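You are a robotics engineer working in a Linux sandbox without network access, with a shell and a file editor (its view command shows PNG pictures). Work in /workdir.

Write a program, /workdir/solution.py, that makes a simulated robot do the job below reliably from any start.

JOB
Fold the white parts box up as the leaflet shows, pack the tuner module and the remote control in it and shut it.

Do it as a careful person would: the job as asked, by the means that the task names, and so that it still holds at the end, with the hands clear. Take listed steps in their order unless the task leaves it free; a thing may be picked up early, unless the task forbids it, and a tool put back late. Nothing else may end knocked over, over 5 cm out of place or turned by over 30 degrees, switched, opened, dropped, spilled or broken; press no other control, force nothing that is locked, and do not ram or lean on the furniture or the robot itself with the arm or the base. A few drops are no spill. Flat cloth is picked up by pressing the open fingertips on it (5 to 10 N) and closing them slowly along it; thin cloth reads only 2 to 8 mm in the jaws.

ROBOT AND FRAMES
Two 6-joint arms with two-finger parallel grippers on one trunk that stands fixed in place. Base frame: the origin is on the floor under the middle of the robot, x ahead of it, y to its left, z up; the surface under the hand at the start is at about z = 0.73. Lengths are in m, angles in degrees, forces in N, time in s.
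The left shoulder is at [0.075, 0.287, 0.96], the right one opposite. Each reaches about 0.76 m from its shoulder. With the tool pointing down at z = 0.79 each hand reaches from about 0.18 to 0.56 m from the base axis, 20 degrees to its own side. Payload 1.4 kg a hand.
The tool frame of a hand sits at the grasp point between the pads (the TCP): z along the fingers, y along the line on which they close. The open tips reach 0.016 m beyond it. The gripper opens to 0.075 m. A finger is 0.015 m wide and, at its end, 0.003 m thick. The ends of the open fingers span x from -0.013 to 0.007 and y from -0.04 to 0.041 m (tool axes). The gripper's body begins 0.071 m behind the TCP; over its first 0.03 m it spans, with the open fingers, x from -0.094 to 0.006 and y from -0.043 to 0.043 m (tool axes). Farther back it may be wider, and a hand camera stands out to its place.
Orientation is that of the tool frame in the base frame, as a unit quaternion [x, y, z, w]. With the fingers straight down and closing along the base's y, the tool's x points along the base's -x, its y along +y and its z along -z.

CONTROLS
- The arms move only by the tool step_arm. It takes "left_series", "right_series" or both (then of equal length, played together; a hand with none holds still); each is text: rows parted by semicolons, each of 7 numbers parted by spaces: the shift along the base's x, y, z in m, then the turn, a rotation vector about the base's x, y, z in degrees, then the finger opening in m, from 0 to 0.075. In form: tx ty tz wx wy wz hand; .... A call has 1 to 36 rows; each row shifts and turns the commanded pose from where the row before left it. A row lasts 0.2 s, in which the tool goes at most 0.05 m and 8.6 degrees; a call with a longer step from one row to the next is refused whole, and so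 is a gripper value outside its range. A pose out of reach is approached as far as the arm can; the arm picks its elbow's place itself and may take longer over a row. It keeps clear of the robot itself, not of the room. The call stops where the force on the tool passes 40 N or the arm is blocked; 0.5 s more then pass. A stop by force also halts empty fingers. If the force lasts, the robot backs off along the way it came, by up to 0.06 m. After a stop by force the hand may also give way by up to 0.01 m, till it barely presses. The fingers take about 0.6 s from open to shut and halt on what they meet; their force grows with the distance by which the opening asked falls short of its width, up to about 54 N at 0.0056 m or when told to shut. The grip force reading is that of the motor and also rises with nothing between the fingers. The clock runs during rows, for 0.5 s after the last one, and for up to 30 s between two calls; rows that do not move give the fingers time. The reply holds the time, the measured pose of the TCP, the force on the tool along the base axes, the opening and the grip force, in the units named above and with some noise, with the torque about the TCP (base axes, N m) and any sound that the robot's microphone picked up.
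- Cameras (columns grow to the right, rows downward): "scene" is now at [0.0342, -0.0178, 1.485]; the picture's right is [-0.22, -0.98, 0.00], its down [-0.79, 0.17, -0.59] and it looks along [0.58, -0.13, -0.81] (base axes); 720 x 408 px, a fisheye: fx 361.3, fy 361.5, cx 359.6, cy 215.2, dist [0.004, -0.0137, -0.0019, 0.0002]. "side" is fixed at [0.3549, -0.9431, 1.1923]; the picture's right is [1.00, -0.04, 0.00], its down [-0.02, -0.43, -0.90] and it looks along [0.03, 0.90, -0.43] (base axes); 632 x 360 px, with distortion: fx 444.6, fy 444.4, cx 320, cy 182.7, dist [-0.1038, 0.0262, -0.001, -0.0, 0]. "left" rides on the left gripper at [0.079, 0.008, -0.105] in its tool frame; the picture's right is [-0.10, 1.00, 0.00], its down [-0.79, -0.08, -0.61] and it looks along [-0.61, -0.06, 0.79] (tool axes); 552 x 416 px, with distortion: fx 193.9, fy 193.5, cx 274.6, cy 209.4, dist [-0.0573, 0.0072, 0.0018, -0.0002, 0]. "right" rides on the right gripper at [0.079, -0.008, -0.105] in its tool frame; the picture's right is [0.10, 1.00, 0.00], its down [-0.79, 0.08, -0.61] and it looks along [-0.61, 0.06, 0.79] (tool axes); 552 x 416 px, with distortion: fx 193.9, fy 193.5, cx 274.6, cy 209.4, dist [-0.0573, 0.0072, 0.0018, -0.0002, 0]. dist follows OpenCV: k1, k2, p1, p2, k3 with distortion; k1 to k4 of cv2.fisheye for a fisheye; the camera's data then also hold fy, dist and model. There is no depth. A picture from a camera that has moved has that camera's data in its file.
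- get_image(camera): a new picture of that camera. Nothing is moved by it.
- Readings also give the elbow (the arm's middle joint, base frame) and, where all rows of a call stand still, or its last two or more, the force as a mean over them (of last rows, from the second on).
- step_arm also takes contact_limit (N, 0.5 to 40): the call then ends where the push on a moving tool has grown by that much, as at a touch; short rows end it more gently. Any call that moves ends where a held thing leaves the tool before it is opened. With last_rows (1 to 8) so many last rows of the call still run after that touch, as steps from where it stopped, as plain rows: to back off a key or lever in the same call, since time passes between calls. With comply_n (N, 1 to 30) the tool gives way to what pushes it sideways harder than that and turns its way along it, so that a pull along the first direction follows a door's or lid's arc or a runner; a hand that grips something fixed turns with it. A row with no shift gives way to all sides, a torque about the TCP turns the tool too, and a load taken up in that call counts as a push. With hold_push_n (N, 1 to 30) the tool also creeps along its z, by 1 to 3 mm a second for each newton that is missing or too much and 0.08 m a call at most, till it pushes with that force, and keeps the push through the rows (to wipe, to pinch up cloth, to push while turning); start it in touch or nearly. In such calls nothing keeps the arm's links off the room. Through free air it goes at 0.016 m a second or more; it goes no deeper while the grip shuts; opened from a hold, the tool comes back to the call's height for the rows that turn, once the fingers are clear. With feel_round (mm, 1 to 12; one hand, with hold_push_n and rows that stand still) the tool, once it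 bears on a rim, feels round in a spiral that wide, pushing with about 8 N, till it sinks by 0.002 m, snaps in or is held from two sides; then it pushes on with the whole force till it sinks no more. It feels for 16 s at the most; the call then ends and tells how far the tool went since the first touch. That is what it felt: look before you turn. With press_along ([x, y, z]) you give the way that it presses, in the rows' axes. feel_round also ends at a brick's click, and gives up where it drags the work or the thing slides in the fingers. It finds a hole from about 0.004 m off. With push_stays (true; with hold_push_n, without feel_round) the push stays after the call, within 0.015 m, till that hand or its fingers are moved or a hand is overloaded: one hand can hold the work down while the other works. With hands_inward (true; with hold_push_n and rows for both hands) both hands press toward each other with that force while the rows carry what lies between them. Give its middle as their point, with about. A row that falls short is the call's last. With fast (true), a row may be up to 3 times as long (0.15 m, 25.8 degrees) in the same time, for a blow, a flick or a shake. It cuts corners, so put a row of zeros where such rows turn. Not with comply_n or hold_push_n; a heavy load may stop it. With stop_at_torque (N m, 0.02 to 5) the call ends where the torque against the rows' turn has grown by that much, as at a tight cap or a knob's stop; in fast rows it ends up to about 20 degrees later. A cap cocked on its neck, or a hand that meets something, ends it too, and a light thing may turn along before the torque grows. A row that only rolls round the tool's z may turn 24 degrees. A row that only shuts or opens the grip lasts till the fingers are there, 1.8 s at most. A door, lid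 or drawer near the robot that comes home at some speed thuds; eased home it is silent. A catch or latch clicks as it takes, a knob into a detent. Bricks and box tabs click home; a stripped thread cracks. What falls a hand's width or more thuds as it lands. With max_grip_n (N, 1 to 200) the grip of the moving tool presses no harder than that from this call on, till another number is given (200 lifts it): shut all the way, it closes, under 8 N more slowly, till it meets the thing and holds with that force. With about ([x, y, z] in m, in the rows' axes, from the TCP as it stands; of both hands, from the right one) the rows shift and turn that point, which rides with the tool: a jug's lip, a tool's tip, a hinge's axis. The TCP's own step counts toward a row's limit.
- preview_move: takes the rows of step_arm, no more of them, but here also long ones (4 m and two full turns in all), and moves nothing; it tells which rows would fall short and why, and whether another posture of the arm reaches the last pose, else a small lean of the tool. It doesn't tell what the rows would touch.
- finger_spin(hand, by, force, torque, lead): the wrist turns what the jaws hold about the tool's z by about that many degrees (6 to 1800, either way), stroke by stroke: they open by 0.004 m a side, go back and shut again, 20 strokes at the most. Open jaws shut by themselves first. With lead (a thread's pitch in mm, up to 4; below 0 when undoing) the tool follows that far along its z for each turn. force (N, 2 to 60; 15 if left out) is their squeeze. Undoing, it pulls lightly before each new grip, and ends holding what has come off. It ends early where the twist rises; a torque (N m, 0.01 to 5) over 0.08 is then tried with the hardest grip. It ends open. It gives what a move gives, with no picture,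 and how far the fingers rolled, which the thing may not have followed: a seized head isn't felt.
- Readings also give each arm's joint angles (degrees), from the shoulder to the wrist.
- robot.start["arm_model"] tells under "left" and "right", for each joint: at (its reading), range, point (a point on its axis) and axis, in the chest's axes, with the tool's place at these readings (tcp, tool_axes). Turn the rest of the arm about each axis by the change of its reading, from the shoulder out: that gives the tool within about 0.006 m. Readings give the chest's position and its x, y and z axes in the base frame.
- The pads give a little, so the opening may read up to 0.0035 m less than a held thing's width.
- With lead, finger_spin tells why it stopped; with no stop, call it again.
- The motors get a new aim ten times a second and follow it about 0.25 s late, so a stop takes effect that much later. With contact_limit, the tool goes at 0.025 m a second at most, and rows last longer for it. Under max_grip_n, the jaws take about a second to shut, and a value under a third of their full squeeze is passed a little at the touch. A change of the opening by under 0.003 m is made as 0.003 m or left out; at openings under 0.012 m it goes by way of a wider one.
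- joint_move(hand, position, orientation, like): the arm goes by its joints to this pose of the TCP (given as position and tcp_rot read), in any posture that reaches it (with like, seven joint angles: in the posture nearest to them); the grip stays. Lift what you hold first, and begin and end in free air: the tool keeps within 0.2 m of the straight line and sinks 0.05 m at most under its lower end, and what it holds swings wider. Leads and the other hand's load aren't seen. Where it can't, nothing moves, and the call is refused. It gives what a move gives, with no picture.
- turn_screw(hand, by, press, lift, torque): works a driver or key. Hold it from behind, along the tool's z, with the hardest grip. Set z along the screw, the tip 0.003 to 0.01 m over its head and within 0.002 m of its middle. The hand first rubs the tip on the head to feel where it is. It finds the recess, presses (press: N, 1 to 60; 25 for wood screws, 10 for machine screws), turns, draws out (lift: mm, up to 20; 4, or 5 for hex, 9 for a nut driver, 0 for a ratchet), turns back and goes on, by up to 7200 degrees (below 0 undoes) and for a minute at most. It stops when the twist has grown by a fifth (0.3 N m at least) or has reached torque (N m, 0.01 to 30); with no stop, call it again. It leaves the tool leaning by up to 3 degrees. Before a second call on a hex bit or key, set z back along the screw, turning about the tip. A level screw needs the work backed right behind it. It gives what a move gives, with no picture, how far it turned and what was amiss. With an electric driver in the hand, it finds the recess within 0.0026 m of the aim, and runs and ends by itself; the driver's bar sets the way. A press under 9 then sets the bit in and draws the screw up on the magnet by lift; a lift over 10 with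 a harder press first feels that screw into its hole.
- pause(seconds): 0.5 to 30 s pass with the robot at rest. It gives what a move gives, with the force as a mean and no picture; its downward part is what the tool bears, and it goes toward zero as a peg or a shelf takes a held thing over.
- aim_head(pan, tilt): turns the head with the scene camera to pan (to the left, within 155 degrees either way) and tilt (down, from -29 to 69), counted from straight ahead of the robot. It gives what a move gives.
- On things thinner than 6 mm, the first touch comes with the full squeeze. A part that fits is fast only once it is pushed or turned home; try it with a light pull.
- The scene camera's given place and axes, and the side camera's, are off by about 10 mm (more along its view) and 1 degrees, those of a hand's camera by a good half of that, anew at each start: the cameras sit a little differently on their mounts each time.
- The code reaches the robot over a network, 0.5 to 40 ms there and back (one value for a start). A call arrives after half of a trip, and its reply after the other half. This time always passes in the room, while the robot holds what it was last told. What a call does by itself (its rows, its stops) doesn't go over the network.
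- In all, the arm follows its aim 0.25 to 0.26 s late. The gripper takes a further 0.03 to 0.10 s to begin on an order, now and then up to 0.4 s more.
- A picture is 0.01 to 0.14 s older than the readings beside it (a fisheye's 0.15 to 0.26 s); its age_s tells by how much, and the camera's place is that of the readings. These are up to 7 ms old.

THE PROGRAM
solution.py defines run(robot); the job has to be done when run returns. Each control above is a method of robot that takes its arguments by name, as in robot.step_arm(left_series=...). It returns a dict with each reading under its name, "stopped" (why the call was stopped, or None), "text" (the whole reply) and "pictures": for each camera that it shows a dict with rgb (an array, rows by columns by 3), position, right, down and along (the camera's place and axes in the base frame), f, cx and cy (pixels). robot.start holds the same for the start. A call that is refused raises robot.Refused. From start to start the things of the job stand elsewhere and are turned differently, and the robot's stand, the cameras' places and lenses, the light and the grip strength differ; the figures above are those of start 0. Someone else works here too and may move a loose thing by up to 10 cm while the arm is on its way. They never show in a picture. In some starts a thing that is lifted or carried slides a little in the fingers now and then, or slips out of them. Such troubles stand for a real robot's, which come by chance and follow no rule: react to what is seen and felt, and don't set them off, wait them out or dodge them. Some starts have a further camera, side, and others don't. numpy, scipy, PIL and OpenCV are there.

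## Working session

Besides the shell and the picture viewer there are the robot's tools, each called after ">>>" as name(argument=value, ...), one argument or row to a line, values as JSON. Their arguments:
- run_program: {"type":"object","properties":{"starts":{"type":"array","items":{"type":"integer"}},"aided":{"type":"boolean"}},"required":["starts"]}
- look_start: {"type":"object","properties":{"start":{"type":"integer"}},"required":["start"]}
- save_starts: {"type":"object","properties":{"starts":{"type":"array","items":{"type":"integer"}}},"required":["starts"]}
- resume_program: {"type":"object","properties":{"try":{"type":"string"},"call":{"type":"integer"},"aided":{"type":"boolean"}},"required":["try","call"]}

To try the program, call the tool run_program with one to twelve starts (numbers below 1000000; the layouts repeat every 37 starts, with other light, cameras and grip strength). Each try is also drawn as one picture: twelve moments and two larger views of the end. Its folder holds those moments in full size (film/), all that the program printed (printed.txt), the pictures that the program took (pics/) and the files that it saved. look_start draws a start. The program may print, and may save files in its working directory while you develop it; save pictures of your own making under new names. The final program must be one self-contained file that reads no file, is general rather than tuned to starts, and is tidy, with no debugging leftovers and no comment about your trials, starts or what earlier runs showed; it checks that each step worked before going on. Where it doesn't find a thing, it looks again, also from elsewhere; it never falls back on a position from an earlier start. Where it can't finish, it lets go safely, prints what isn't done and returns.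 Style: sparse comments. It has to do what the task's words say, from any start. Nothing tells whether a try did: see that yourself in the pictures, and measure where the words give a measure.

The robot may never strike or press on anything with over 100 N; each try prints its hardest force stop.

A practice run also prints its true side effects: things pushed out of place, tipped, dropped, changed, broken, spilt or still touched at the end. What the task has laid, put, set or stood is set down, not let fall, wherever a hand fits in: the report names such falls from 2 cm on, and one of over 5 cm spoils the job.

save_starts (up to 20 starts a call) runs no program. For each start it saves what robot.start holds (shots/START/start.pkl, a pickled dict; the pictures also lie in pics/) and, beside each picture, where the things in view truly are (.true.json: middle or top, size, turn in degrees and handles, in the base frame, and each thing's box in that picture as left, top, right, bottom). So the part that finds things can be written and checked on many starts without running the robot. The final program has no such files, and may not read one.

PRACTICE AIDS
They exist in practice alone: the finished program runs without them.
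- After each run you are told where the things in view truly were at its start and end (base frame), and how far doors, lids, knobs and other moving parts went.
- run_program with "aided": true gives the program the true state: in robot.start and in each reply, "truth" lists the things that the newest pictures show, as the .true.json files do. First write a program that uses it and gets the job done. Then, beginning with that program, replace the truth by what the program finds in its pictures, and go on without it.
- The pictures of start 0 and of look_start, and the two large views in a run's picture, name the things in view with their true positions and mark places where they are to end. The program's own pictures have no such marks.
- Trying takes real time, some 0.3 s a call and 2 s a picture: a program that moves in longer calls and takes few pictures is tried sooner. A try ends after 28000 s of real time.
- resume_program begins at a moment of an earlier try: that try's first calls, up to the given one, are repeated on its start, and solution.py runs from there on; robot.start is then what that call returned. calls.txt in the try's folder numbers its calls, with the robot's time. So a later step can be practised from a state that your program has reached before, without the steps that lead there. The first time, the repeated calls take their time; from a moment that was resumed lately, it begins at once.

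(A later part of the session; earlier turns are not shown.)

```bash
cd /workdir; for d in runs/083_start*; do echo == $d; grep -n -E "pinch from|entry|rolled" $d/log.txt | sed -n 1,12p | cut -c1-260; done | head -150
```

```text
== runs/083_start185
6:17 pinch from 0 inset 11 top 53 end 63 wait 0.0 | r tip 85 46 74 err -0 1 -1 F 1 0 3 g 75.0 | Rside 19
7:26 pinch from 20 inset 13 top 75 end 57 wait 0.0 | r tip 85 46 71 err 1 1 -4 F 1 1 5 g 75.0 | Rside 30
8:35 pinch from 30 inset 17 top 90 end 51 wait 0.0 | r tip 81 47 74 err 1 2 -1 F 1 0 4 g 75.0 | Rside 41
9:44 pinch from 42 inset 24 top 150 end 15 wait 0.0 | r tip 30 44 75 err -3 -1 -0 F 0 0 0 g 75.0 | Rside 67
18:83 pinch from -0 inset 11 top 52 end 63 wait 0.0 | l tip -87 -46 75 err -2 -1 -0 F -0 0 1 g 74.8 | Lside 12
19:92 pinch from 11 inset 11 top 65 end 60 wait 0.0 | l tip -82 -47 66 err 3 -2 -9 F 0 -2 7 g 74.5 | Lside 25
20:101 pinch from 25 inset 15 top 82 end 55 wait 0.0 | l tip -82 -47 71 err 0 -2 -4 F -0 -0 2 g 75.0 | Lside 34 | box moved -4 -1 1 tilt 0
21:110 pinch from 34 inset 19 top 148 end 13 wait 0.0 | l tip -37 -44 73 err 1 1 -2 F -0 -0 0 g 75.0 | Rside 86 Lside 61
51:230 pinch from 0 inset 6 top 30 end 66 wait 12.0 | l tip 1 -126 73 err 1 -2 -2 F 1 -1 5 g 74.9 | top 4 inner 5
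52:240 pinch from 7 inset 6 top 38 end 65 wait 6.7 | l tip 2 -126 73 err 2 -2 -2 F 2 -1 5 g 75.0 | inner 8
54:251 entry | l tip 2 -207 6 err 2 -1 0 F -0 2 -2 g 0.0 |
55:254 rolled | l tip 1 -48 28 err 1 5 7 F 0 1 -3 g 19.9 | RFear 90 front 89 top 95 inner 66 LFear 90 Lside 90
== runs/083_start198
8:34 pinch from 0 inset 11 top 53 end 63 wait 0.0 | r tip 85 2 72 err -1 2 -3 F 2 2 6 g 75.0 | Rside 21
9:43 pinch from 21 inset 14 top 76 end 57 wait 0.0 | r tip 83 2 73 err 0 2 -2 F 2 2 5 g 75.0 | Rside 31 | box moved 3 -2 -1 tilt 0
10:52 pinch from 32 inset 18 top 93 end 49 wait 0.0 | r tip 79 2 71 err -0 2 -4 F 2 2 5 g 75.0 | Rside 42
11:61 pinch from 43 inset 24 top 150 end 16 wait 0.0 | r tip 32 -4 79 err -1 -4 4 F -1 -1 -3 g 74.8 | Rside 67
19:102 pinch from 0 inset 11 top 53 end 63 wait 0.0 | r tip -83 47 70 err 2 2 -5 F -0 1 5 g 75.0 | Lside 7
20:111 pinch from 7 inset 11 top 60 end 61 wait 0.0 | r tip -84 46 68 err 1 1 -7 F -0 1 4 g 75.0 | Lside 22
21:120 pinch from 23 inset 14 top 79 end 56 wait 0.0 | r tip -83 45 69 err -0 0 -6 F -0 1 4 g 75.0 | Lside 32 | box moved -6 -1 0 tilt 0
22:129 pinch from 31 inset 18 top 93 end 49 wait 0.0 | r tip -80 46 73 err -1 1 -2 F -0 0 3 g 75.0 | Lside 41
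23:138 pinch from 41 inset 23 top 150 end 15 wait 0.0 | r tip -34 43 72 err -1 -2 -3 F -0 -0 -1 g 74.8 | Lside 67
53:259 pinch from 0 inset 6 top 30 end 66 wait 12.0 | l tip 16 -125 73 err 1 -1 -2 F 0 -1 5 g 75.0 | top 2 | box moved -2 -5 0 tilt 0
54:270 pinch from -1 inset 6 top 30 end 66 wait 12.0 | l tip 15 -126 76 err 0 -2 1 F -0 0 2 g 75.0 | top 6 inner 2
55:280 pinch from 7 inset 6 top 37 end 65 wait 7.2 | l tip 16 -124 74 err 1 -0 -1 F 0 -1 5 g 74.5 | inner 7 | box moved 0 3 0 tilt 0
== runs/083_start199
6:17 pinch from 0 inset 11 top 53 end 63 wait 0.0 | r tip -86 -46 75 err -0 -1 -0 F -1 -1 4 g 74.9 | Lside 20
7:26 pinch from 20 inset 13 top 76 end 57 wait 0.0 | r tip -82 -44 75 err 1 1 0 F -1 -1 3 g 74.9 | Lside 32
8:35 pinch from 32 inset 18 top 93 end 49 wait 0.0 | r tip -81 -45 73 err -2 0 -2 F -1 -2 6 g 74.9 | Lside 43
9:44 pinch from 43 inset 24 top 150 end 16 wait 0.0 | r tip -33 -44 74 err -1 1 -1 F -0 -0 1 g 74.5 | Lside 67
17:85 pinch from -0 inset 11 top 53 end 63 wait 0.0 | r tip 84 -45 71 err -2 -0 -4 F 1 -1 3 g 74.9 | Rside 19
18:94 pinch from 19 inset 13 top 74 end 58 wait 0.0 | r tip 83 -45 70 err -0 -0 -5 F 0 -1 3 g 74.9 | Rside 28 | box moved -4 1 -1 tilt 0
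19:103 pinch from 29 inset 17 top 88 end 52 wait 0.0 | r tip 79 -46 73 err -0 -1 -2 F 0 -0 2 g 73.3 | Rside 42
20:112 pinch from 42 inset 24 top 150 end 15 wait 0.0 | r tip 33 -45 73 err -0 0 -2 F 0 0 -1 g 74.9 | Rside 66
50:232 pinch from -0 inset 6 top 30 end 66 wait 12.0 | r tip -1 -124 75 err -1 0 -0 F -2 -2 6 g 74.9 | top 4 inner 2
51:242 pinch from 6 inset 6 top 36 end 65 wait 9.1 | r tip 0 -123 74 err 0 1 -1 F -1 -2 5 g 74.9 | top 7 inner 4
52:251 pinch from 10 inset 6 top 41 end 65 wait 1.6 | r tip -0 -123 75 err -0 0 -0 F -1 -2 5 g 74.5 | | box moved -3 1 -1 tilt 0
54:262 entry | r tip -1 -206 5 err -1 0 -1 F -0 2 -2 g 0.0 |
== runs/083_start200
9:42 pinch from 0 inset 11 top 53 end 63 wait 0.0 | r tip 86 0 74 err 1 0 -1 F 1 2 5 g 75.0 | Rside 21
10:51 pinch from 20 inset 13 top 75 end 57 wait 0.0 | r tip 84 -0 74 err 1 -0 -1 F 1 2 4 g 74.5 | Rside 32 | box moved 3 -3 0 tilt 0
11:60 pinch from 32 inset 18 top 94 end 49 wait 0.0 | r tip 79 0 74 err 1 0 -1 F 1 1 4 g 75.0 | Rside 43
12:69 pinch from 43 inset 24 top 150 end 16 wait 0.0 | r tip 30 -2 74 err -2 -2 -1 F -0 -0 -1 g 74.8 | Rside 67 | box moved -3 -1 1 tilt 0
20:109 pinch from 0 inset 11 top 53 end 63 wait 0.0 | l tip -86 -47 73 err 0 -2 -2 F -0 0 2 g 74.8 | Lside 15
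21:118 pinch from 15 inset 12 top 68 end 59 wait 0.0 | l tip -82 -47 72 err 2 -2 -3 F -0 -1 5 g 75.0 | Lside 27
22:127 pinch from 27 inset 16 top 85 end 53 wait 0.0 | l tip -79 -47 67 err 2 -2 -8 F -1 -0 3 g 75.0 | Lside 36 | box moved -3 -1 1 tilt 0
23:136 pinch from 36 inset 20 top 149 end 14 wait 0.0 | l tip -36 -45 74 err 0 0 -1 F -0 0 -1 g 75.0 | Lside 62
53:255 pinch from 0 inset 6 top 31 end 66 wait 12.0 | l tip 0 -126 74 err 0 -2 -1 F 1 -1 5 g 75.0 | top 3 inner 6
54:265 pinch from 9 inset 6 top 39 end 65 wait 4.5 | l tip 0 -125 74 err 0 -2 -1 F 1 -1 5 g 75.0 | inner 8 | box moved -3 1 0 tilt 0
56:276 entry | l tip 0 -205 5 err 0 0 -1 F 0 1 -2 g 0.0 |
57:279 rolled | l tip 1 -49 28 err 1 5 7 F -0 1 -4 g 20.2 | Rside 90 RFear 90 front 89 top 97 inner 64 LFear 90
== runs/083_start203
7:25 pinch from 0 inset 11 top 53 end 63 wait 0.0 | l tip 85 -0 75 err -0 -0 -0 F 1 -1 5 g 75.0 | Rside 20
8:34 pinch from 21 inset 13 top 76 end 57 wait 0.0 | l tip 83 -1 75 err 0 -1 -0 F 1 -2 6 g 74.8 | Rside 33
9:43 pinch from 33 inset 18 top 148 end 13 wait 0.0 | l tip 37 -0 74 err -1 -0 -1 F 0 0 -0 g 75.0 | Rside 61
23:81 pinch from 0 inset 11 top 53 end 63 wait 0.0 | l tip -84 -45 71 err 2 -0 -4 F -0 -1 4 g 74.8 | Lside 12
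26:90 pinch from 12 inset 11 top 65 end 60 wait 0.0 | l tip -85 -45 71 err 0 -0 -4 F -0 -1 3 g 75.0 | Lside 25 | box moved -3 0 1 tilt 0
32:100 pinch from 25 inset 15 top 82 end 54 wait 0.0 | l tip -81 -46 71 err 1 -1 -4 F -0 -1 5 g 74.8 | Lside 36
35:109 pinch from 36 inset 20 top 149 end 14 wait 0.0 | l tip -36 -45 72 err 1 -0 -3 F 0 -0 1 g 75.0 | Lside 64
72:229 pinch from 0 inset 6 top 30 end 66 wait 12.0 | l tip -1 -126 74 err -1 -2 -1 F 2 -1 6 g 75.0 | inner 3 top 4
73:239 pinch from 6 inset 6 top 36 end 65 wait 9.4 | l tip -1 -124 72 err -1 -0 -3 F 2 -2 7 g 74.8 | inner 6 top 7
75:250 entry | l tip 0 -206 5 err 0 -0 -1 F -0 2 -1 g 0.0 |
76:253 rolled | l tip 0 -51 29 err 0 3 8 F 0 2 -6 g 19.5 | inner 64 top 96 RFear 90 front 89 Lside 90
86:282 pinch from 0 inset 19 top 60 end 59 wait 0.0 | r tip 73 212 76 err 0 -1 1 F 0 1 1 g 74.5 | Rwing 25
== runs/083_start208
6:17 pinch from 0 inset 11 top 53 end 63 wait 0.0 | r tip 86 -2 75 err 0 -2 -0 F 0 1 4 g 75.0 | Rside 19
7:26 pinch from 20 inset 13 top 76 end 57 wait 0.0 | r tip 83 -4 70 err 0 -4 -5 F 1 1 7 g 74.9 | Rside 31
8:35 pinch from 32 inset 18 top 94 end 49 wait 0.0 | r tip 79 -1 74 err 1 -1 -1 F 0 1 3 g 75.0 | Rside 46
9:44 pinch from 46 inset 26 top 150 end 17 wait 0.0 | r tip 29 0 74 err -1 0 -1 F -0 0 1 g 74.7 | Rside 68
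19:87 pinch from 0 inset 11 top 53 end 63 wait 0.0 | r tip -87 1 74 err -1 1 -1 F -1 -1 4 g 75.0 | Lside 20
20:96 pinch from 21 inset 13 top 76 end 57 wait 0.0 | r tip -83 -0 74 err -0 -0 -1 F -1 -1 5 g 74.7 | Lside 32
21:105 pinch from 32 inset 18 top 94 end 48 wait 0.0 | r tip -77 -1 75 err 1 -1 -0 F -1 -1 5 g 75.0 | Lside 47
22:114 pinch from 47 inset 27 top 150 end 17 wait 0.0 | r tip -29 1 73 err 0 1 -2 F -0 -0 -0 g 74.9 | Lside 68
56:223 pinch from 0 inset 6 top 31 end 66 wait 12.0 | r tip 0 -125 75 err 0 -1 0 F -1 -1 5 g 74.5 | top 4 inner 4 | box moved -3 0 -1 tilt 0
57:233 pinch from 7 inset 6 top 38 end 65 wait 7.2 | r tip 0 -124 74 err 0 -0 -1 F -2 -1 5 g 75.0 | top 6 inner 7
59:244 entry | r tip -1 -205 5 err -1 1 -1 F 0 1 -1 g 0.0 |
60:247 rolled | r tip -1 -49 29 err -1 5 8 F 0 2 -5 g 19.6 | front 89 top 95 inner 66 RFear 90 LFear 90 Rside 90 Lside 90
== runs/083_start211
6:17 pinch from 0 inset 11 top 53 end 63 wait 0.0 | r tip 86 46 74 err -0 1 -1 F 2 2 5 g 74.8 | Rside 19
7:26 pinch from 19 inset 13 top 74 end 57 wait 0.0 | r tip 83 46 74 err -0 1 -1 F 1 1 5 g 74.5 | Rside 30
8:35 pinch from 30 inset 17 top 90 end 51 wait 0.0 | r tip 79 46 74 err -0 1 -1 F 1 1 4 g 74.8 | Rside 40
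9:44 pinch from 39 inset 22 top 150 end 15 wait 0.0 | r tip 34 45 74 err -0 -0 -1 F 0 1 0 g 75.1 | Rside 65
20:84 pinch from -0 inset 11 top 52 end 63 wait 0.0 | l tip -90 -44 75 err -4 1 -0 F -0 -0 1 g 75.1 | Lside 18
23:93 pinch from 18 inset 13 top 73 end 58 wait 0.0 | l tip -83 -47 72 err 0 -2 -3 F -0 -1 4 g 75.1 | Lside 30
26:102 pinch from 30 inset 17 top 90 end 51 wait 0.0 | l tip -79 -46 72 err 1 -1 -3 F -1 -0 2 g 75.1 | Lside 41
29:111 pinch from 41 inset 23 top 150 end 15 wait 0.0 | l tip -32 -46 72 err 1 -1 -3 F 0 -0 1 g 75.1 | Lside 66
73:231 pinch from 0 inset 6 top 30 end 66 wait 12.0 | l tip 1 -124 74 err 1 -0 -1 F 1 -1 4 g 75.1 | inner 4 top 3
76:241 pinch from 7 inset 6 top 38 end 65 wait 6.9 | l tip -0 -124 74 err -0 0 -1 F 1 -1 5 g 74.8 | inner 7
80:252 entry | l tip 2 -206 6 err 2 -0 -0 F -0 2 -1 g 0.0 |
81:255 rolled | l tip 1 -50 28 err 1 4 7 F 0 1 -3 g 19.7 | RFear 90 inner 65 top 96 front 89 Rside 90 LFear 90 Lside 90
== runs/083_start212
6:17 pinch from -0 inset 11 top 53 end 63 wait 0.0 | r tip 85 -1 73 err -1 -1 -2 F 0 -1 2 g 75.1 | Rside 17
7:26 pinch from 16 inset 12 top 71 end 59 wait 0.0 | r tip 83 -1 71 err -1 -1 -4 F 0 -1 3 g 75.1 | Rside 25 | box moved -3 -1 0 tilt 0
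8:35 pinch from 26 inset 15 top 83 end 54 wait 0.0 | r tip 82 -1 73 err 0 -1 -2 F 0 -0 2 g 74.7 | Rside 36
9:44 pinch from 36 inset 20 top 149 end 14 wait 0.0 | r tip 35 0 73 err -2 0 -2 F -0 0 1 g 74.7 | Rside 64
15:87 pinch from 0 inset 11 top 53 end 63 wait 0.0 | l tip -85 2 73 err 1 2 -2 F -1 1 5 g 74.7 | Lside 20
16:96 pinch from 20 inset 13 top 76 end 57 wait 0.0 | l tip -82 1 73 err 1 1 -2 F -2 2 5 g 75.1 | Lside 31
17:105 pinch from 31 inset 18 top 92 end 50 wait 0.0 | l tip -79 1 73 err -0 1 -2 F -1 1 5 g 74.7 | Lside 44
18:114 pinch from 45 inset 26 top 150 end 16 wait 0.0 | l tip -31 -0 77 err 0 -0 2 F 0 -0 -2 g 75.1 | Lside 68 | box moved -3 2 0 tilt 0
48:229 pinch from -0 inset 6 top 30 end 66 wait 12.0 | r tip -1 -123 75 err -1 1 -0 F -2 -1 6 g 75.1 | top 4 inner 3
49:239 pinch from 5 inset 6 top 36 end 65 wait 9.8 | r tip -1 -123 74 err -1 1 -1 F -2 -1 6 g 74.7 | top 7 inner 6
51:250 entry | r tip -1 -207 5 err -1 -1 -1 F 0 2 -2 g 0.0 |
52:253 rolled | r tip -1 -50 29 err -1 4 8 F 0 2 -6 g 19.2 | front 89 top 96 inner 65 LFear 90 Lside 90 RFear 90 Rside 90
== runs/083_start216
6:17 pinch from -0 inset 11 top 53 end 63 wait 0.0 | l tip 86 1 74 err -0 1 -1 F 0 -0 2 g 75.1 | Rside 9
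7:26 pinch from 9 inset 11 top 62 end 61 wait 0.0 | l tip 84 0 72 err -1 0 -3 F 0 -0 4 g 74.5 | Rside 20 | box moved -6 1 -1 tilt 0
8:35 pinch from 21 inset 14 top 76 end 57 wait 0.0 | l tip 82 1 73 err -1 1 -2 F 0 -0 3 g 74.5 | Rside 30 | box moved -7 1 -1 tilt 0
9:44 pinch from 30 inset 17 top 90 end 50 wait 0.0 | l tip 79 -0 74 err -0 -0 -1 F 0 -0 2 g 75.1 | Rside 36 | box moved -8 1 -1 tilt 0
10:53 pinch from 37 inset 20 top 149 end 14 wait 0.0 | l tip 35 0 74 err -1 0 -1 F 0 -1 1 g 75.1 | Rside 64
18:96 pinch from 0 inset 11 top 53 end 63 wait 0.0 | l tip -86 -46 74 err 0 -1 -1 F -1 1 4 g 75.1 | Lside 19
19:105 pinch from 19 inset 13 top 74 end 58 wait 0.0 | l tip -84 -44 75 err -1 1 -0 F -1 2 6 g 75.1 | Lside 31
20:114 pinch from 31 inset 18 top 92 end 50 wait 0.0 | l tip -79 -43 74 err -0 2 -1 F -2 2 6 g 75.1 | Lside 42
21:123 pinch from 42 inset 24 top 150 end 15 wait 0.0 | l tip -33 -44 75 err -0 1 -0 F -0 -0 0 g 74.8 | Lside 67
53:233 pinch from 0 inset 6 top 30 end 66 wait 12.0 | l tip -8 -115 66 err -8 9 -9 F -0 -1 5 g 75.1 |
55:243 pinch from -1 inset 6 top 30 end 66 wait 12.0 | l tip -9 -114 65 err -9 10 -10 F -0 -1 5 g 75.1 | | box moved 0 9 0 tilt 0
56:254 pinch from 0 inset 6 top 30 end 66 wait 12.0 | l tip 0 -124 73 err 0 0 -2 F -1 -0 3 g 75.1 |
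== runs/083_start218
6:17 pinch from -0 inset 11 top 53 end 63 wait 0.0 | l tip 86 1 72 err 0 1 -3 F 0 1 3 g 74.8 | Rside 12
7:26 pinch from 12 inset 12 top 66 end 60 wait 0.0 | l tip 85 2 71 err -0 2 -4 F 0 0 3 g 74.8 | Rside 26
8:35 pinch from 26 inset 15 top 84 end 54 wait 0.0 | l tip 81 1 73 err -0 1 -2 F 0 1 4 g 74.5 | Rside 36 | box moved -3 0 0 tilt 0
9:44 pinch from 36 inset 20 top 149 end 14 wait 0.0 | l tip 36 1 72 err -0 1 -3 F -0 -0 -0 g 75.0 | Rside 62
27:95 pinch from 0 inset 11 top 53 end 63 wait 0.0 | l tip -84 0 74 err 2 0 -1 F -2 1 6 g 74.5 | Lside 20
30:104 pinch from 20 inset 13 top 75 end 57 wait 0.0 | l tip -82 -1 76 err 2 -1 1 F -1 1 5 g 74.7 | Lside 31
33:113 pinch from 31 inset 18 top 92 end 49 wait 0.0 | l tip -80 -0 75 err -1 -0 -0 F -1 1 4 g 75.0 | Lside 46
36:122 pinch from 47 inset 27 top 150 end 17 wait 0.0 | l tip -31 1 74 err -1 1 -1 F -0 0 -0 g 75.0 | Lside 69
86:240 pinch from 0 inset 6 top 30 end 66 wait 12.0 | l tip -4 -116 67 err -4 8 -8 F -0 -1 4 g 74.7 | inner 2 top 4
90:250 pinch from 6 inset 6 top 37 end 65 wait 8.5 | l tip -7 -113 60 err -7 11 -15 F -0 -1 5 g 75.0 | inner 6 top 6
95:260 entry | r tip -2 -205 5 err -2 0 -1 F -0 1 -1 g 0.0 |
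96:263 rolled | r tip -0 -49 30 err -0 4 9 F 0 2 -5 g 19.2 | inner 64 top 96 LFear 90 Rside 90 RFear 90 front 89 Lside 90
== runs/083_start219
6:17 pinch from -0 inset 11 top 53 end 63 wait 0.0 | r tip 86 -1 73 err 0 -1 -2 F 0 0 3 g 75.0 | Rside 4
7:26 pinch from 5 inset 11 top 57 end 62 wait 0.0 | r tip 86 -0 73 err 0 -0 -2 F 1 0 3 g 75.0 | Rside 14
8:35 pinch from 15 inset 12 top 69 end 59 wait 0.0 | r tip 84 -1 73 err -0 -1 -2 F 1 0 4 g 75.0 | Rside 25 | box moved -5 3 -1 tilt 0
9:44 pinch from 27 inset 16 top 85 end 53 wait 0.0 | r tip 81 -1 74 err 1 -1 -1 F 0 0 2 g 74.6 | Rside 32 | box moved -6 4 0 tilt 0
12:53 pinch from 33 inset 19 top 148 end 13 wait 0.0 | r tip 37 -2 73 err -1 -2 -2 F -0 0 1 g 75.0 | Rside 58
22:95 pinch from 0 inset 11 top 53 end 63 wait 0.0 | l tip -86 0 74 err 0 0 -1 F -2 1 6 g 74.8 | Lside 20
23:104 pinch from 20 inset 13 top 76 end 57 wait 0.0 | l tip -83 -0 75 err 0 -0 -0 F -2 1 5 g 74.8 | Lside 32
24:113 pinch from 33 inset 18 top 95 end 48 wait 0.0 | l tip -78 -0 74 err 0 -0 -1 F -1 1 5 g 75.0 | Lside 44
25:122 pinch from 45 inset 25 top 150 end 16 wait 0.0 | l tip -32 1 74 err -1 1 -1 F 0 -0 -1 g 74.8 | Lside 68
67:231 pinch from -0 inset 6 top 30 end 66 wait 12.0 | r tip -5 -121 70 err -5 3 -5 F -1 -3 6 g 74.6 | top 2 | box moved -1 3 0 tilt 0
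70:242 pinch from 3 inset 6 top 34 end 65 wait 12.0 | r tip -1 -125 74 err -1 -1 -1 F -1 -2 6 g 74.9 | top 5 inner 5
73:251 pinch from 9 inset 6 top 40 end 65 wait 3.2 | r tip -1 -125 74 err -1 -1 -1 F -1 -2 5 g 74.8 |
== runs/083_start220
14:41 pinch from 0 inset 11 top 53 end 63 wait 0.0 | l tip -85 1 75 err 1 1 -0 F -1 1 4 g 74.7 | Lside 21
15:50 pinch from 21 inset 14 top 77 end 57 wait 0.0 | l tip -82 1 74 err 0 1 -1 F -2 1 5 g 75.1 | Lside 33
16:59 pinch from 33 inset 18 top 148 end 13 wait 0.0 | l tip -37 -1 77 err 1 -1 2 F 0 -0 -2 g 75.1 | Lside 61
25:92 pinch from 0 inset 11 top 53 end 63 wait 0.0 | l tip 85 48 72 err -1 3 -3 F 0 1 4 g 75.1 | Rside 20
28:101 pinch from 20 inset 13 top 75 end 57 wait 0.0 | l tip 82 45 72 err -1 0 -3 F 0 1 4 g 74.9 | Rside 31
31:110 pinch from 31 inset 18 top 92 end 50 wait 0.0 | l tip 79 46 72 err 0 1 -3 F 0 1 3 g 75.1 | Rside 42
```

```bash
cd /workdir; cat src/z_debug.py; cat src/b_box.py
```

```text
# ================================================================ debugging
import os, pickle, sys, time
np.set_printoptions(precision=1, suppress=True, linewidth=200)
TRUE = {'front wall': 'front', 'wall top': 'top', 'inner wall': 'inner', 'back wall': 'back', 'lid flap': 'flap',
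        'right lid wing': 'right wing', 'left lid wing': 'left wing'}
class D: calls = 0; angles = {}; pose = None; things = {}; shown = {}; cheat = True; tilt = 0; t0 = time.time(); z = 0
def short(n): return ''.join(w[0].upper() for w in n.split()[:-1]) + n.split()[-1]
def fmt(v, d=0): return ' '.join('%.*f' % (d, x) for x in v)
def take_truth(reply):
    for t in reply.get('truth') or []:
        n = t['name'][16:]; n = TRUE.get(n, n)
        if t['name'] == 'white parts box': D.pose = vec(t['centre'][0] * 1000, t['centre'][1] * 1000, t['yaw']); D.tilt = t['tilt']; D.z = t['centre'][2] * 1000 - 731
        elif t['name'].startswith('white parts box') and 'now' in t: D.angles[n] = t['now']
        else: D.things[t['name']] = t
def note(rig, hand, *words):
    out = [D.calls, *words]
    if hand:
        a = rig.arms[hand]; b = rig.box; w = a.here(); J = jacobian(hand, a.q, a.way.tip)[:3]; W = 1 / (FRICTION * STIFFNESS + 30)
        F = np.linalg.lstsq(np.r_[J.T * W[:, None], np.eye(3) / 20], np.r_[STIFFNESS * (inverse(hand, *a.command) - a.q) * W, ZERO], rcond=None)[0]
        out += ['|', hand[0], 'tip', fmt((w.p - b.origin) @ b.axes), 'err', fmt((w.p - a.way.p) @ b.axes), 'F', fmt(F @ b.axes), 'g %.1f' % a.width]
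        if rig.arms[other(hand)].way.force.any() and rig.reply[other(hand) + '_force'][2] < 9: out += ['HOLD', rig.reply[other(hand) + '_force'][2]]
    ch = {n: v for n, v in D.angles.items() if abs(v - D.shown.get(n, 0)) > 1.5}; D.shown.update(ch)
    out += ['|', *('%s %.0f' % (short(n), v) for n, v in ch.items())]
    if D.pose is not None:
        d = D.pose - D.shown.get('pose', D.pose); d[2] = wrap(d[2])
        if abs(d).max() > 2 or D.tilt > 1.5: out += ['| box moved', fmt(d), 'tilt %.0f' % D.tilt]
        if abs(d).max() > 2 or 'pose' not in D.shown: D.shown['pose'] = D.pose
    print(' '.join(map(str, out)).replace('np.float64', '').replace("'", ''))
def save(rig):
    os.makedirs('st', exist_ok=True)
    if rig.table and not os.path.exists('table.pkl'): pickle.dump(rig.table, open('table.pkl', 'wb'))
    pickle.dump(({'lying': rig.table.things if rig.table else [], **{k: v for k, v in vars(rig).items() if k not in ('robot', 'reply', 'table')}}, {k: v for k, v in vars(D).items() if k[0] != '_'}), open('st/%d.pkl' % D.calls, 'wb'))
_call, _attempt, _rest, _glance, _picture = Rig.call, Rig.attempt, Rig.rest, Rig.glance, Rig.picture
def call(rig, control, **kw):
    r = _call(rig, control, **kw); D.calls += 1; take_truth(r)
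    extra = [l[:170] for l in r['text'].split('\n') if 'left_position' in r and not l.startswith(('left_', 'right_', 'time', 'chest', 'head', 'left joints', 'right joints', 'stops so far'))]
    if extra: print('  ', D.calls, '>>', extra, [fmt(r[h + '_force']) for h in HANDS] if r['stopped'] else '')
    return r
def attempt(rig, *a, **k): r = _attempt(rig, *a, **k); save(rig); return r
def rest(rig, hand): _rest(rig, hand); save(rig)
def picture(rig, name):
    cam = _picture(rig, name); c = copy.copy(cam); del c.red, c.blue, c.grey, c.light, c.warmth
    pickle.dump(dict(cam=c, name=name, q={h: a.q for h, a in rig.arms.items()}, width={h: a.width for h, a in rig.arms.items()}, belief=rig.belief, balls=rig.blockers(name), angles=dict(D.angles), pose=D.pose, things=D.things), open('p_%03d_%s.pkl' % (D.calls, name), 'wb'))
    D.last = cam; return cam
def glance(rig, shot, *a, **kw):
    name = shot[0]; found = _glance(rig, shot, *a, **kw)
    if D.pose is None: return found
    d = rig.belief.x[18:21] - D.pose; d[2] = wrap(d[2]); A = rig.box.angles
    bad = {short(n): '%.0f/%.0f' % (A[n], v) for n, v in D.angles.items() if abs(A[n] - v) > 5.5 and n not in ('top', 'inner')}
    if abs(A['top'] + A['inner'] - D.angles.get('top', 0) - D.angles.get('inner', 0)) > 6: bad['roll'] = '%.0f+%.0f' % (A['top'], A['inner'])
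    if not found or bad or abs(d[:2]).max() > 12 or abs(d[2]) > 4 or name == 'scene':
        print('  ', D.calls, 'VISION', name, found, '%.2f' % rig.belief.share, fmt(d, 1), bad)
    return found
def note_route(rig, hand, ways):
    arm = rig.arms[hand]; cloud = rig.box.cloud(); gaps = []
    for w in ways:
        b = arm_balls(hand, arm.joints(w) + arm.error, w.opening)
        gaps.append([(cdist(b[:, :3], cloud).min(1) - b[:, 3]).min(), (rig.table.room(b[:, :3]) - b[:, 3]).min() if rig.table else 99, gap(b, rig.arms[other(hand)].balls())])
    gaps = np.array(gaps)
    if gaps.min() < 12: print('  ', D.calls, 'ROUTE', hand, 'gaps', fmt(gaps.min(0)), 'at', gaps.argmin(0), 'of', len(gaps))
def note_thing(rig, th, name, found):
    T = D.things.get(th.name)
    if T and th.p is not None:
        e = (th.p - vec(*T['centre']) * 1000) @ rot(Z * (T['yaw'] + 90))
        print('  ', D.calls, 'SEEN', th.name[:6], name, found, '%.2f' % th.score, 'at', fmt(th.p[:2]), 'err', fmt(e[:2]), '%.0f' % (wrap(2 * (th.yaw - T['yaw'] - 90)) / 2), 'z %.0f tilt %.0f' % (T['centre'][2] * 1000 - 738, T['tilt']))
    else: print('  ', D.calls, 'SEEN', th.name[:6], name, found, '%.2f' % th.score)
Rig.call, Rig.attempt, Rig.rest, Rig.glance, Rig.picture = call, attempt, rest, glance, picture
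class Loader(pickle.Unpickler):
    def find_class(self, module, name): return globals()[name] if name in ('Belief', 'Arm', 'Way', 'Camera', 'Option', 'Thing', 'Shape', 'Table', 'TopView') else super().find_class(module, name)
def load(f): return Loader(open(f, 'rb')).load()
def begin(robot, state=None):
    sys.stdout = open('log.txt', 'w', buffering=1)
    import types; sys.modules.setdefault(Rig.__module__, types.SimpleNamespace(**globals()))
    if not state:
        take_truth(robot.start); return Rig(robot)
    rig = Rig.__new__(Rig); rig.carrying = None; rig.heard = ''; a, d = load('/workdir/runs/%s/st/%d.pkl' % state); vars(rig).update(a)
    rig.table = load('/workdir/runs/%s/table.pkl' % state[0]); rig.table.things = rig.lying; del rig.lying
    for k, v in d.items(): setattr(D, k, v)
    rig.robot, rig.reply = robot, robot.start; take_truth(robot.start)
    for arm in rig.arms.values(): arm.read(robot.start)
    return rig

def overlay(cam, shape, balls, scale=2):
    e = Outline(cam, shape, balls, (180, 570)); off, found = e.measure(cam, 2); im = cv2.resize(cam.rgb[..., ::-1], None, fx=scale, fy=scale, interpolation=cv2.INTER_CUBIC).copy()
    for p, o, f in zip(e.at, off, found): cv2.circle(im, tuple(np.round((p + 0.5) * scale - 0.5).astype(int).tolist()), 1, (0, 200, 0) if f and abs(o) < 1.2 else (255, 100, 0) if f else (0, 0, 255), -1)
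    return im

def carry_on(robot, state, name, stop=None):
    rig = begin(robot, state); going = False
    try:
        for g, group in enumerate(stages(rig.first, rig.things)):
            for k, st in enumerate(group):
                going |= name in st.name
                if going:
                    perform(rig, group[k:], k == 0 and g > 0)
                    if stop and stop in st.name: return
    except Trouble as e: print('STOPPED', e); let_go(rig)
    note(rig, None, 'END', {short(n): v for n, v in D.angles.items()})
def offline(run, call):
    rig = Rig.__new__(Rig); a, d = load('/workdir/runs/%s/st/%d.pkl' % (run, call)); vars(rig).update(a)
    rig.table = load('/workdir/runs/%s/table.pkl' % run); rig.table.things = rig.lying
    for k, v in d.items(): setattr(D, k, v)
    return rig


# ---------------------------------------------------------------- the box

CARD = 3.0


def cut_blank():
    """For each panel: its parent, a point on its crease, the crease's axis and its outline when flat."""
    panels = {}

    def add(name, parent, pivot, axis, corners):
        c = np.array(corners, float)
        if np.sum(c[:, 0] * np.roll(c[:, 1], -1) - c[:, 1] * np.roll(c[:, 0], -1)) < 0:
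            c = c[::-1]
        panels[name] = (parent, vec(*pivot, CARD / 2), axis, c)

    def both(half):
        return half + [(-x, y) for x, y in half[::-1]]

    add('base', None, (0, 0), X, both([(96.5, -71.5), (96.5, 71.5)]))
    add('front', 'base', (0, -71.5), -X, both([(97.9, -129.6), (97.9, -71.5)]))
    add('top', 'front', (0, -129.6), -X, both([(94, -136.4), (94, -129.6)]))
    add('inner', 'top', (0, -136.4), -X,
        both([(37, -193), (37, -195.7), (68, -195.7), (68, -193), (91.1, -193), (94, -136.4)]))
    add('back', 'base', (0, 71.5), X, both([(96.5, 71.5), (96.5, 129.7)]))
    add('lid', 'back', (0, 129.7), X, both([(92, 129.7), (92, 262.6)]))
    add('flap', 'lid', (0, 262.6), X, both([(87.6, 262.6), (75.6, 312.2)]))
    ear = np.array([(99.2, 68.3), (152.8, 68.3), (152.8, 108), (142.6, 128.4), (99.2, 128.4)])
    wing = np.array([(92, 134.3), (106, 140.1), (116.4, 148.8), (130, 167.2), (142.1, 190.9), (142.1, 236.4),
                     (92, 256.4)])
    side = np.array([(96.5, -68.3), (154.7, -68.3), (154.7, 68.3), (96.5, 68.3)])
    for s, tag in ((1, 'right '), (-1, 'left ')):
        add(tag + 'side', 'base', (s * 96.5, 0), -Y * s, side * (s, 1))
        add(tag + 'front ear', tag + 'side', (s * 126, -68.3), -X, ear * (s, -1))
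        add(tag + 'back ear', tag + 'side', (s * 126, 68.3), X, ear * (s, 1))
        add(tag + 'wing', 'lid', (s * 92, 213), -Y * s, wing * (s, 1))
    return panels


PANELS = cut_blank()
NAMES = list(PANELS)


def family(name):
    """A panel and all that hang on it."""
    found = [name]
    for child, (parent, *_) in PANELS.items():
        if parent in found:
            found.append(child)
    return found


def within(corners, points):
    (x0, y0), (x1, y1) = corners.T[:, :, None], np.roll(corners, -1, 0).T[:, :, None]
    x, y = points[:, 0], points[:, 1]
    return (((y0 > y) != (y1 > y)) & (x < x0 + (x1 - x0) * (y - y0) / (y1 - y0 + 1e-9))).sum(0) % 2 == 1


def sample_blank():
    rim, fill = [], []
    grid = np.array(list(itertools.product(range(-160, 161, 10), range(-200, 320, 10))), float)
    for k, (*_, corners) in enumerate(PANELS.values()):
        fill += [(*p, CARD / 2, k) for p in grid[within(corners, grid)]]
        for a, b in zip(corners, np.roll(corners, -1, 0)):
            count = round(norm(b - a) / 6)
            out = np.cross((*(b - a), 0), Z) / norm(b - a)
            rim += [(*(a + (b - a) * (i + 0.5) / count), CARD / 2, *out, k) for i in range(count)]
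    rim = np.array(rim)
    cut = ~np.any([within(panel[3], rim[:, :3] + rim[:, 3:6]) for panel in PANELS.values()], 0)
    fill = np.r_[fill, rim[:, [0, 1, 2, 6]]]
    return rim[:, :3], rim[:, 3:6], rim[:, 6].astype(int), cut, fill[:, :3], fill[:, 3].astype(int)


RIM, RIM_OUT, RIM_PANEL, RIM_CUT, FILL, FILL_PANEL = sample_blank()
HANGS = np.array([[child in family(name) for name in NAMES[1:]] for child in NAMES])


class Shape:
    """The box at some place in the base frame, with its creases at some angles."""

    def __init__(self, x, y, yaw, angles):
        self.origin, self.yaw, self.axes, self.angles = vec(x, y, TABLE), yaw, rot(Z * yaw), dict(angles)
        R, t = [self.axes], [self.origin]
        for name in NAMES[1:]:
            parent, pivot, axis, _ = PANELS[name]
            k, turn = NAMES.index(parent), rot(axis * angles.get(name, 0.0))
            R.append(R[k] @ turn)
            t.append(R[k] @ (pivot - turn @ pivot) + t[k])
        self.R, self.t = np.array(R), np.array(t)

    def folded(self, angles):
        return Shape(*self.origin[:2], self.yaw, {**self.angles, **angles})

    def point(self, x, y, z=0.0):
        return self.origin + self.axes @ (x, y, z)

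    def way(self, x, y, z=0.0):
        return self.axes @ (x, y, z)

    def on(self, panel, points):
        return np.einsum('...ij,...j->...i', self.R[panel], points) + self.t[panel]

    def cloud(self, without=()):
        keep = ~np.isin(FILL_PANEL, [NAMES.index(name) for name in without])
        return self.on(FILL_PANEL[keep], FILL[keep])

    def standing(self, without=()):
        points = self.cloud(without)
        return points[points[:, 2] > TABLE + 6]

    def shadow(self, without=()):
        """What stands and all below it, for a hand that comes from above."""
        points = np.concatenate([self.standing(without) - Z * drop for drop in range(0, 240, 30)])
        return points[points[:, 2] > TABLE + 6]

    def hits(self, eye, rays):
        """For each panel and ray, how far the ray goes to meet it."""
        far = np.full((len(NAMES), len(rays)), np.inf)
        for k, name in enumerate(NAMES):
            e, d = (eye - self.t[k]) @ self.R[k], rays @ self.R[k]
            t = (CARD / 2 - e[2]) / (d[:, 2] + 1e-12)
            hit = (t > 0) & within(PANELS[name][3], e + d * t[:, None])
            far[k, hit] = t[hit]
        return far
```

```bash
cd /workdir; grep -n -A45 -E "bend the top|^.*pinch from -?0 inset 6" runs/083_start220/log.txt | sed -n 1,90p | cut -c1-220; echo; grep -B2 -A14 "inset 6" runs/083_start198/log.txt | cut -c1-200 | head -40;  grep -B2 -A14 "inset 6" runs/083_start216/log.txt | cut -c1-200 | head -50
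```

```text
73:228 == bend the top of the front wall (right, -15, -1, 12) 0.78 at 396 0 10 |
74-   234 VISION right True 0.79 -12.1 -9.7 -2.2 {}
75:240 pinch from 0 inset 6 top 31 end 66 wait 12.0 | r tip -16 -126 74 err -1 -2 -1 F -1 -1 4 g 75.1 | inner 7 | box moved -1 3 0 tilt 0
76-250 pinch from 6 inset 6 top 37 end 65 wait 8.3 | r tip -15 -126 71 err 0 -2 -4 F -1 -1 4 g 74.9 | inner 11
77-   252 VISION right True 0.76 -11.6 -13.0 -2.7 {}
78-252 == roll the front wall over the ears (right, 0, -1, 0) (left, 0 50 3, 130, 25, 90) 1.00 at 393 -0 9 |
79-   256 VISION left True 0.79 -13.5 -12.5 -2.4 {}
80-   260 VISION right True 0.76 -14.3 -12.3 -2.6 {}
81-261 entry | r tip -1 -206 8 err -1 -0 2 F 0 1 -1 g 0.0 |
82-264 rolled | r tip 2 -41 23 err 2 12 2 F -0 0 -1 g 18.0 |
83-267 open | r tip -1 -71 84 err -1 -1 -4 F -0 0 4 g 30.1 |
84-Trying again to roll the front wall over the ears: the tabs of the front wall did not click home.
85-   276 VISION scene True 0.78 -11.8 -11.7 -2.2 {}
86-276 == roll the front wall over the ears (right, 0, -1, 12) (left, 0 50 3, 130, 25, 90) 1.00 at 393 0 10 |
87-   280 VISION left True 0.78 -12.5 -11.8 -2.3 {}
88-   284 VISION right True 0.76 -12.6 -11.9 -2.4 {}
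89-285 entry | r tip 1 -207 6 err 1 -1 -0 F 0 1 -2 g 0.0 |
90-288 rolled | r tip -3 -46 26 err -3 7 5 F 1 1 -3 g 18.9 | LFear 90 inner 124 top 38 front 90 RFear 90
91-290 rocked | r tip 4 -65 23 err -2 5 4 F 1 -0 -5 g 8.6 | inner 121 top 58
92-291 rocked | r tip 4 -65 22 err -2 5 3 F 1 -1 -4 g 8.6 |
93-292 rocked | r tip 4 -65 21 err -2 5 2 F 1 -1 -5 g 8.6 |
94-293 rocked | r tip 4 -64 21 err -2 5 2 F 0 -1 -4 g 8.6 |
95-294 rocked | r tip 4 -64 20 err -2 5 1 F 0 -1 -3 g 8.6 | top 60
96-295 rocked | r tip 4 -65 19 err -2 5 1 F 0 -1 -3 g 8.6 |
97-296 rocked | r tip 4 -65 19 err -1 5 -0 F -0 -1 -2 g 8.6 |
98-297 rocked | r tip 5 -65 18 err -1 5 -1 F 0 -1 -4 g 8.5 |
99-298 rocked | r tip 5 -65 18 err -1 5 -1 F 0 -1 -3 g 8.5 |
100-299 rocked | r tip 5 -65 18 err -1 5 -1 F 0 -1 -3 g 8.5 |
101-300 rocked | r tip 5 -65 17 err -1 5 -1 F -0 -1 -2 g 8.5 |
102-301 rocked | r tip 5 -65 17 err -1 5 -2 F -0 -1 -2 g 8.5 |
103-303 open | r tip 5 -70 87 err -1 -1 -2 F -0 -1 4 g 30.4 | LFear 85 inner 71 top 34 front 52 RFear 85
104-Trying again to roll the front wall over the ears: the tabs of the front wall did not click home.
105-   312 VISION scene True 0.78 -11.8 -12.4 -2.2 {}
106-312 == roll the front wall over the ears (right, -20, -1, 0) (left, 0 50 3, 130, 25, 90) 1.00 at 393 -0 10 |
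107-   316 VISION left True 0.81 -12.0 -12.0 -2.3 {}
108-   320 VISION right True 0.76 -12.4 -11.8 -2.4 {}
109-321 entry | r tip -20 -70 66 err 0 -2 1 F 0 2 -2 g 0.0 | inner 76
110-324 rolled | r tip -20 -33 59 err 0 21 38 F 3 2 -15 g 18.2 | Lside 90 Rside 90 LFear 91 inner 83 top 36 front 63 RFear 91
111-327 open | r tip -23 -69 85 err -3 1 -2 F 1 -1 4 g 30.1 | Lside 87 Rside 87 LFear 85 inner 71 top 34 front 49 RFear 85
112-Trying again to roll the front wall over the ears: the tabs of the front wall did not click home.
113-   336 VISION scene True 0.79 -12.4 -11.5 -2.4 {}
114-336 == roll the front wall over the ears (right, 20, -1, 0) (left, 0 50 3, 130, 25, 90) 1.00 at 393 -0 10 |
115-   340 VISION left True 0.77 -12.2 -11.2 -2.4 {}
116-   344 VISION right True 0.77 -12.3 -11.1 -2.4 {}
117-345 entry | r tip 22 -74 66 err 2 -1 1 F 0 2 -2 g 0.0 | inner 75
118-348 rolled | r tip 21 -37 60 err 1 17 39 F 3 2 -13 g 16.9 | Lside 90 Rside 90 LFear 91 inner 83 top 36 front 60 RFear 91
119-351 open | r tip 16 -69 83 err -4 0 -5 F 0 -1 6 g 30.1 | Lside 87 Rside 87 LFear 84 inner 71 top 34 front 45 RFear 84
120-Trying again to roll the front wall over the ears: the tabs of the front wall did not click home.

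245 left | r tip -110 20 81 err 2 0 -4 F 1 2 4 g 40.3 | Lside 87
247 == bend the top of the front wall (left, 15, 1, 12) 0.77 at 389 -4 178 |
259 pinch from 0 inset 6 top 30 end 66 wait 12.0 | l tip 16 -125 73 err 1 -1 -2 F 0 -1 5 g 75.0 | top 2 | box moved -2 -5 0 tilt 0
270 pinch from -1 inset 6 top 30 end 66 wait 12.0 | l tip 15 -126 76 err 0 -2 1 F -0 0 2 g 75.0 | top 6 inner 2
280 pinch from 7 inset 6 top 37 end 65 wait 7.2 | l tip 16 -124 74 err 1 -0 -1 F 0 -1 5 g 74.5 | inner 7 | box moved 0 3 0 tilt 0
282 == roll the front wall over the ears (left, 0, 1, 0) (right, 0 35 3, -130, 25, -90) 0.94 at 388 -4 178 |
291 entry | l tip -1 -206 6 err -1 -0 0 F -0 2 -2 g 0.0 |
294 rolled | l tip 0 -50 29 err 0 4 8 F -0 2 -4 g 19.3 | Rside 90 RFear 90 front 89 top 96 inner 65 Lside 90
296 rocked | l tip -1 -65 30 err -1 5 12 F -1 -0 -8 g 16.0 | top 84 inner 83
297 rocked | l tip -1 -66 28 err -1 3 11 F -1 0 -8 g 12.3 | top 72 inner 102 Lside 88
298 rocked | l tip -0 -67 27 err -0 3 10 F -1 0 -8 g 9.0 | inner 109
   299 >> ['heard: click, click'] 
299 rocked | l tip -1 -67 26 err -1 2 9 F -1 0 -7 g 9.0 | top 80 inner 101
301 open | l tip -1 -71 86 err -1 -1 -2 F -0 -0 3 g 30.0 |
303 SHIFT 385 -6 178 -> 443 -5 179 left (right side, 0, -1, 0, 1) 0.6 |
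309 shifted | l tip 99 -2 35 err 2 -2 -1 F -0 -0 0 g 2.5 | | box moved 54 -2 0 tilt 0
312 == bend up the right wing (right, 0, -1, -25) 0.49 at 442 -8 179 |
323 pinch from 0 inset 19 top 60 end 59 wait 0.0 | r tip 74 213 76 err 1 -0 1 F 1 2 4 g 75.0 | Rwing 15
332 pinch from 18 inset 20 top 81 end 52 wait 0.0 | r tip 73 213 76 err 1 0 1 F 1 2 4 g 74.2 | Rwing 33
221 == bend the top of the front wall (left, 0, -1, 25) 1.10 at 394 107 361 |
   231 >> ['stopped in row 36 (left hand): the arm was blocked (hand on something outside); the commanded pose is now the measured one'] ['2 -2 0', '-1 1 0']
233 pinch from 0 inset 6 top 30 end 66 wait 12.0 | l tip -8 -115 66 err -8 9 -9 F -0 -1 5 g 75.1 |
   241 >> ['stopped in row 36 (left hand): the arm was blocked (hand on something outside); the commanded pose is now the measured one'] ['1 -2 0', '-1 -1 -0']
243 pinch from -1 inset 6 top 30 end 66 wait 12.0 | l tip -9 -114 65 err -9 10 -10 F -0 -1 5 g 75.1 | | box moved 0 9 0 tilt 0
254 pinch from 0 inset 6 top 30 end 66 wait 12.0 | l tip 0 -124 73 err 0 0 -2 F -1 -0 3 g 75.1 |
Trying again to bend the top of the front wall: the top bends no further.
   264 VISION scene True 0.86 -0.9 -0.1 -0.6 {}
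264 == bend the top of the front wall (right, 0, -1, 25) 0.83 at 395 114 360 |
277 pinch from 2 inset 6 top 32 end 66 wait 12.0 | r tip 0 -126 73 err 0 -2 -2 F -1 -1 4 g 74.8 | top 4 inner 3
287 pinch from 7 inset 6 top 37 end 65 wait 8.0 | r tip 1 -125 74 err 1 -1 -1 F -1 -1 3 g 74.8 | top 5 inner 6
289 == roll the front wall over the ears (right, 0, -1, 12) (left, 0 50 3, 130, 25, 90) 1.00 at 397 112 360 |
298 entry | r tip -1 -205 4 err -1 1 -2 F 0 0 -0 g 0.0 |
301 rolled | r tip 0 -49 32 err 0 4 11 F 1 2 -4 g 18.9 | top 97 inner 64 front 89 Lside 90 Rside 90
303 rocked | r tip 8 -64 33 err 2 5 15 F 1 0 -7 g 15.1 | top 81 inner 87 RBear 93
304 rocked | r tip 8 -67 32 err 2 3 14 F 1 1 -8 g 9.2 | top 69 inner 110 Lside 88 Rside 88
305 rocked | r tip 8 -67 32 err 2 3 13 F 1 1 -7 g 8.9 | top 77 inner 103
   306 >> ['heard: click, click'] 
306 rocked | r tip 8 -67 30 err 2 3 12 F 1 1 -7 g 9.2 | top 80 inner 100
308 open | r tip 7 -72 86 err 1 -2 -3 F -0 -0 4 g 30.0 |
310 SHIFT 396 114 360 -> 398 5 361 left (left side, 0, -1, 0, 1) 0.6 |
315 shifted | l tip -97 1 36 err -0 1 0 F -0 0 1 g 2.4 | | box moved 5 -106 1 tilt 0
318 == bend up the right wing (left, 0, 1, 0) 1.20 at 399 6 362 |
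328 pinch from -0 inset 19 top 60 end 59 wait 0.0 | l tip 71 213 71 err -2 -0 -4 F 0 -0 4 g 75.1 | Rwing 23
337 pinch from 23 inset 22 top 89 end 49 wait 0.0 | l tip 71 213 73 err 1 -0 -2 F 0 -0 2 g 74.5 | Rwing 38
```

```bash
cd /workdir; diff -r /tmp/src_079 src | head -300; ls runs | tail -40
```

```text
diff -r /tmp/src_079/b_box.py src/b_box.py
22c22
<     add('front', 'base', (0, -71.5), -X, both([(96.5, -129.6), (96.5, -71.5)]))
---
>     add('front', 'base', (0, -71.5), -X, both([(97.9, -129.6), (97.9, -71.5)]))
diff -r /tmp/src_079/c_see.py src/c_see.py
231a232,236
>     def evidence(self, cam, balls, x):
>         """The edges that the picture bears out, less those that it doesn't. Unseen edges count for nothing."""
>         edge = Outline(cam, self.shape(x), balls, self.table)
>         return (edge.contrast(cam, edge.at, np.clip(1.6 / edge.pixel, 1.5, 3)) - 0.4) @ edge.weight
> 
237c242,244
<             angles, scores = np.arange(-90 * ('ear' in loose[i]), min(mean + 3 * sigma, 130), 2.5), []
---
>             low = -90 if 'ear' in loose[i] else -min(self.shape(x).angles['top'], 10) * (loose[i] == 'inner')
>             high = mean + sigma * (3 if 'ear' in loose[i] or sigma > 16 else 1.5)
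>             angles, scores = np.arange(low, min(high, 130), 2.5), []
239,241c246
<                 edge = Outline(cam, self.shape(x), balls, self.table)
<                 reach = np.clip(1.6 / edge.pixel, 1.5, 3)
<                 scores.append((edge.contrast(cam, edge.at, reach) - 0.4) @ edge.weight)
---
>                 scores.append(self.evidence(cam, balls, x))
306c311,312
<             self.share, x, P, _ = tries[-1] if tries[-1][0] > tries[0][0] + 0.05 else tries[0]
---
>             first, rival = (self.evidence(self.camera(name, raw, q, tries[k][1]), balls, tries[k][1]) for k in (0, -1))
>             self.share, x, P, _ = tries[-1] if tries[-1][0] > tries[0][0] + 0.05 and rival > first - 5 else tries[0]
diff -r /tmp/src_079/f_fold.py src/f_fold.py
95c95
<     rows = [way(first, opening(0, carried(0)), 22, torque, squeeze=bite)] * 2
---
>     rows = [way(first, opening(0, carried(0)), 22, torque, squeeze=bite)] * 4
98c98,99
<         rows.append(way(lean, span, 20, 250, squeeze=min(bite + 2, span - end + 5 * (not slides))))
---
>         squeeze = min(bite + 2, span - end + 5 * (not slides)) + 3 * (name == 'top' and lean > most / 2)
>         rows.append(way(lean, span, 20, 250, squeeze=squeeze))
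178,179c179,180
<     rig.approach(hand, way(rig.box.angles[name], 14).moved(Z * 45))
<     angle = rig.box.angles[name]
---
>     rig.approach(hand, way(min(rig.box.angles[name], 68), 14).moved(Z * 45))
>     angle = min(rig.box.angles[name], 68)
diff -r /tmp/src_079/k_job.py src/k_job.py
4a5,7
> TRIES = 7
> 
> 
16,19c19,23
<     def done(self, rig, slack=0):
<         if not self.usual:
<             return self.subject[0].packed
<         return sum(rig.box.angles[name] for name in self.usual) >= self.least - slack
---
>     def progress(self, rig):
>         return sum(rig.box.angles[name] for name in self.usual)
> 
>     def done(self, rig):
>         return self.progress(rig) >= self.least if self.usual else self.subject[0].packed
29a34,35
>     top = Step('bend the top of the front wall', plan_fold, fold, ['top'], {'top': 8, 'inner': 8}, 8)
>     roll = Step('roll the front wall over the ears', plan_roll, roll_front, (), {'front': 90, 'top': 82, 'inner': 98}, 255, basis=top)
31,33c37
<             [*raising_steps(second + ' side', 87, 77), *ears,
<              Step('bend the top of the front wall', plan_fold, fold, ['top'], {'top': 8, 'inner': 8}, 8),
<              Step('roll the front wall over the ears', plan_roll, roll_front, (), {'front': 90, 'top': 82, 'inner': 98}, 255)],
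---
>             [*raising_steps(second + ' side', 87, 77), *ears, top, roll],
101,102c105,107
<     step, rig.failed, troubled = steps[0], set(), False
<     for tries_left in range(7, -1, -1):
---
>     """Does the first of these steps, with other postures where it fails."""
>     step, tried = steps[0], set()
>     for k in range(TRIES + 1):
104c109
<             if troubled:
---
>             if k:
106,107c111
<             troubled = False
<             if step.done(rig):
---
>             if tried and step.done(rig):
109,110c113,114
<             if tries_left:
<                 if step.basis and not step.basis.done(rig, 10):
---
>             if k < TRIES:
>                 if step.basis and step.progress(rig) < 0.8 * step.basis.least:
111a116
>                 rig.failed = tried
113c118
<                 rig.failed.add((options[0].hand, options[0].key))
---
>                 tried.add((options[0].hand, options[0].key))
114a120,122
>                 if step.done(rig):
>                     return
>                 raise Trouble('it does not look done')
117d124
<             troubled = True
076_start130
076_start131
076_start132
076_start133
076_start135
076_start136
076_start139
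076_start140
076_start141
076_start143
077_start130
078_start130
079_start150
079_start152
079_start154
079_start155
079_start158
079_start159
079_start160
079_start163
079_start181
079_start183
079_start184
079_start186
080_start181
080_start183
081_start183
082_start183
083_start185
083_start198
083_start199
083_start200
083_start203
083_start208
083_start211
083_start212
083_start216
083_start218
083_start219
083_start220
```

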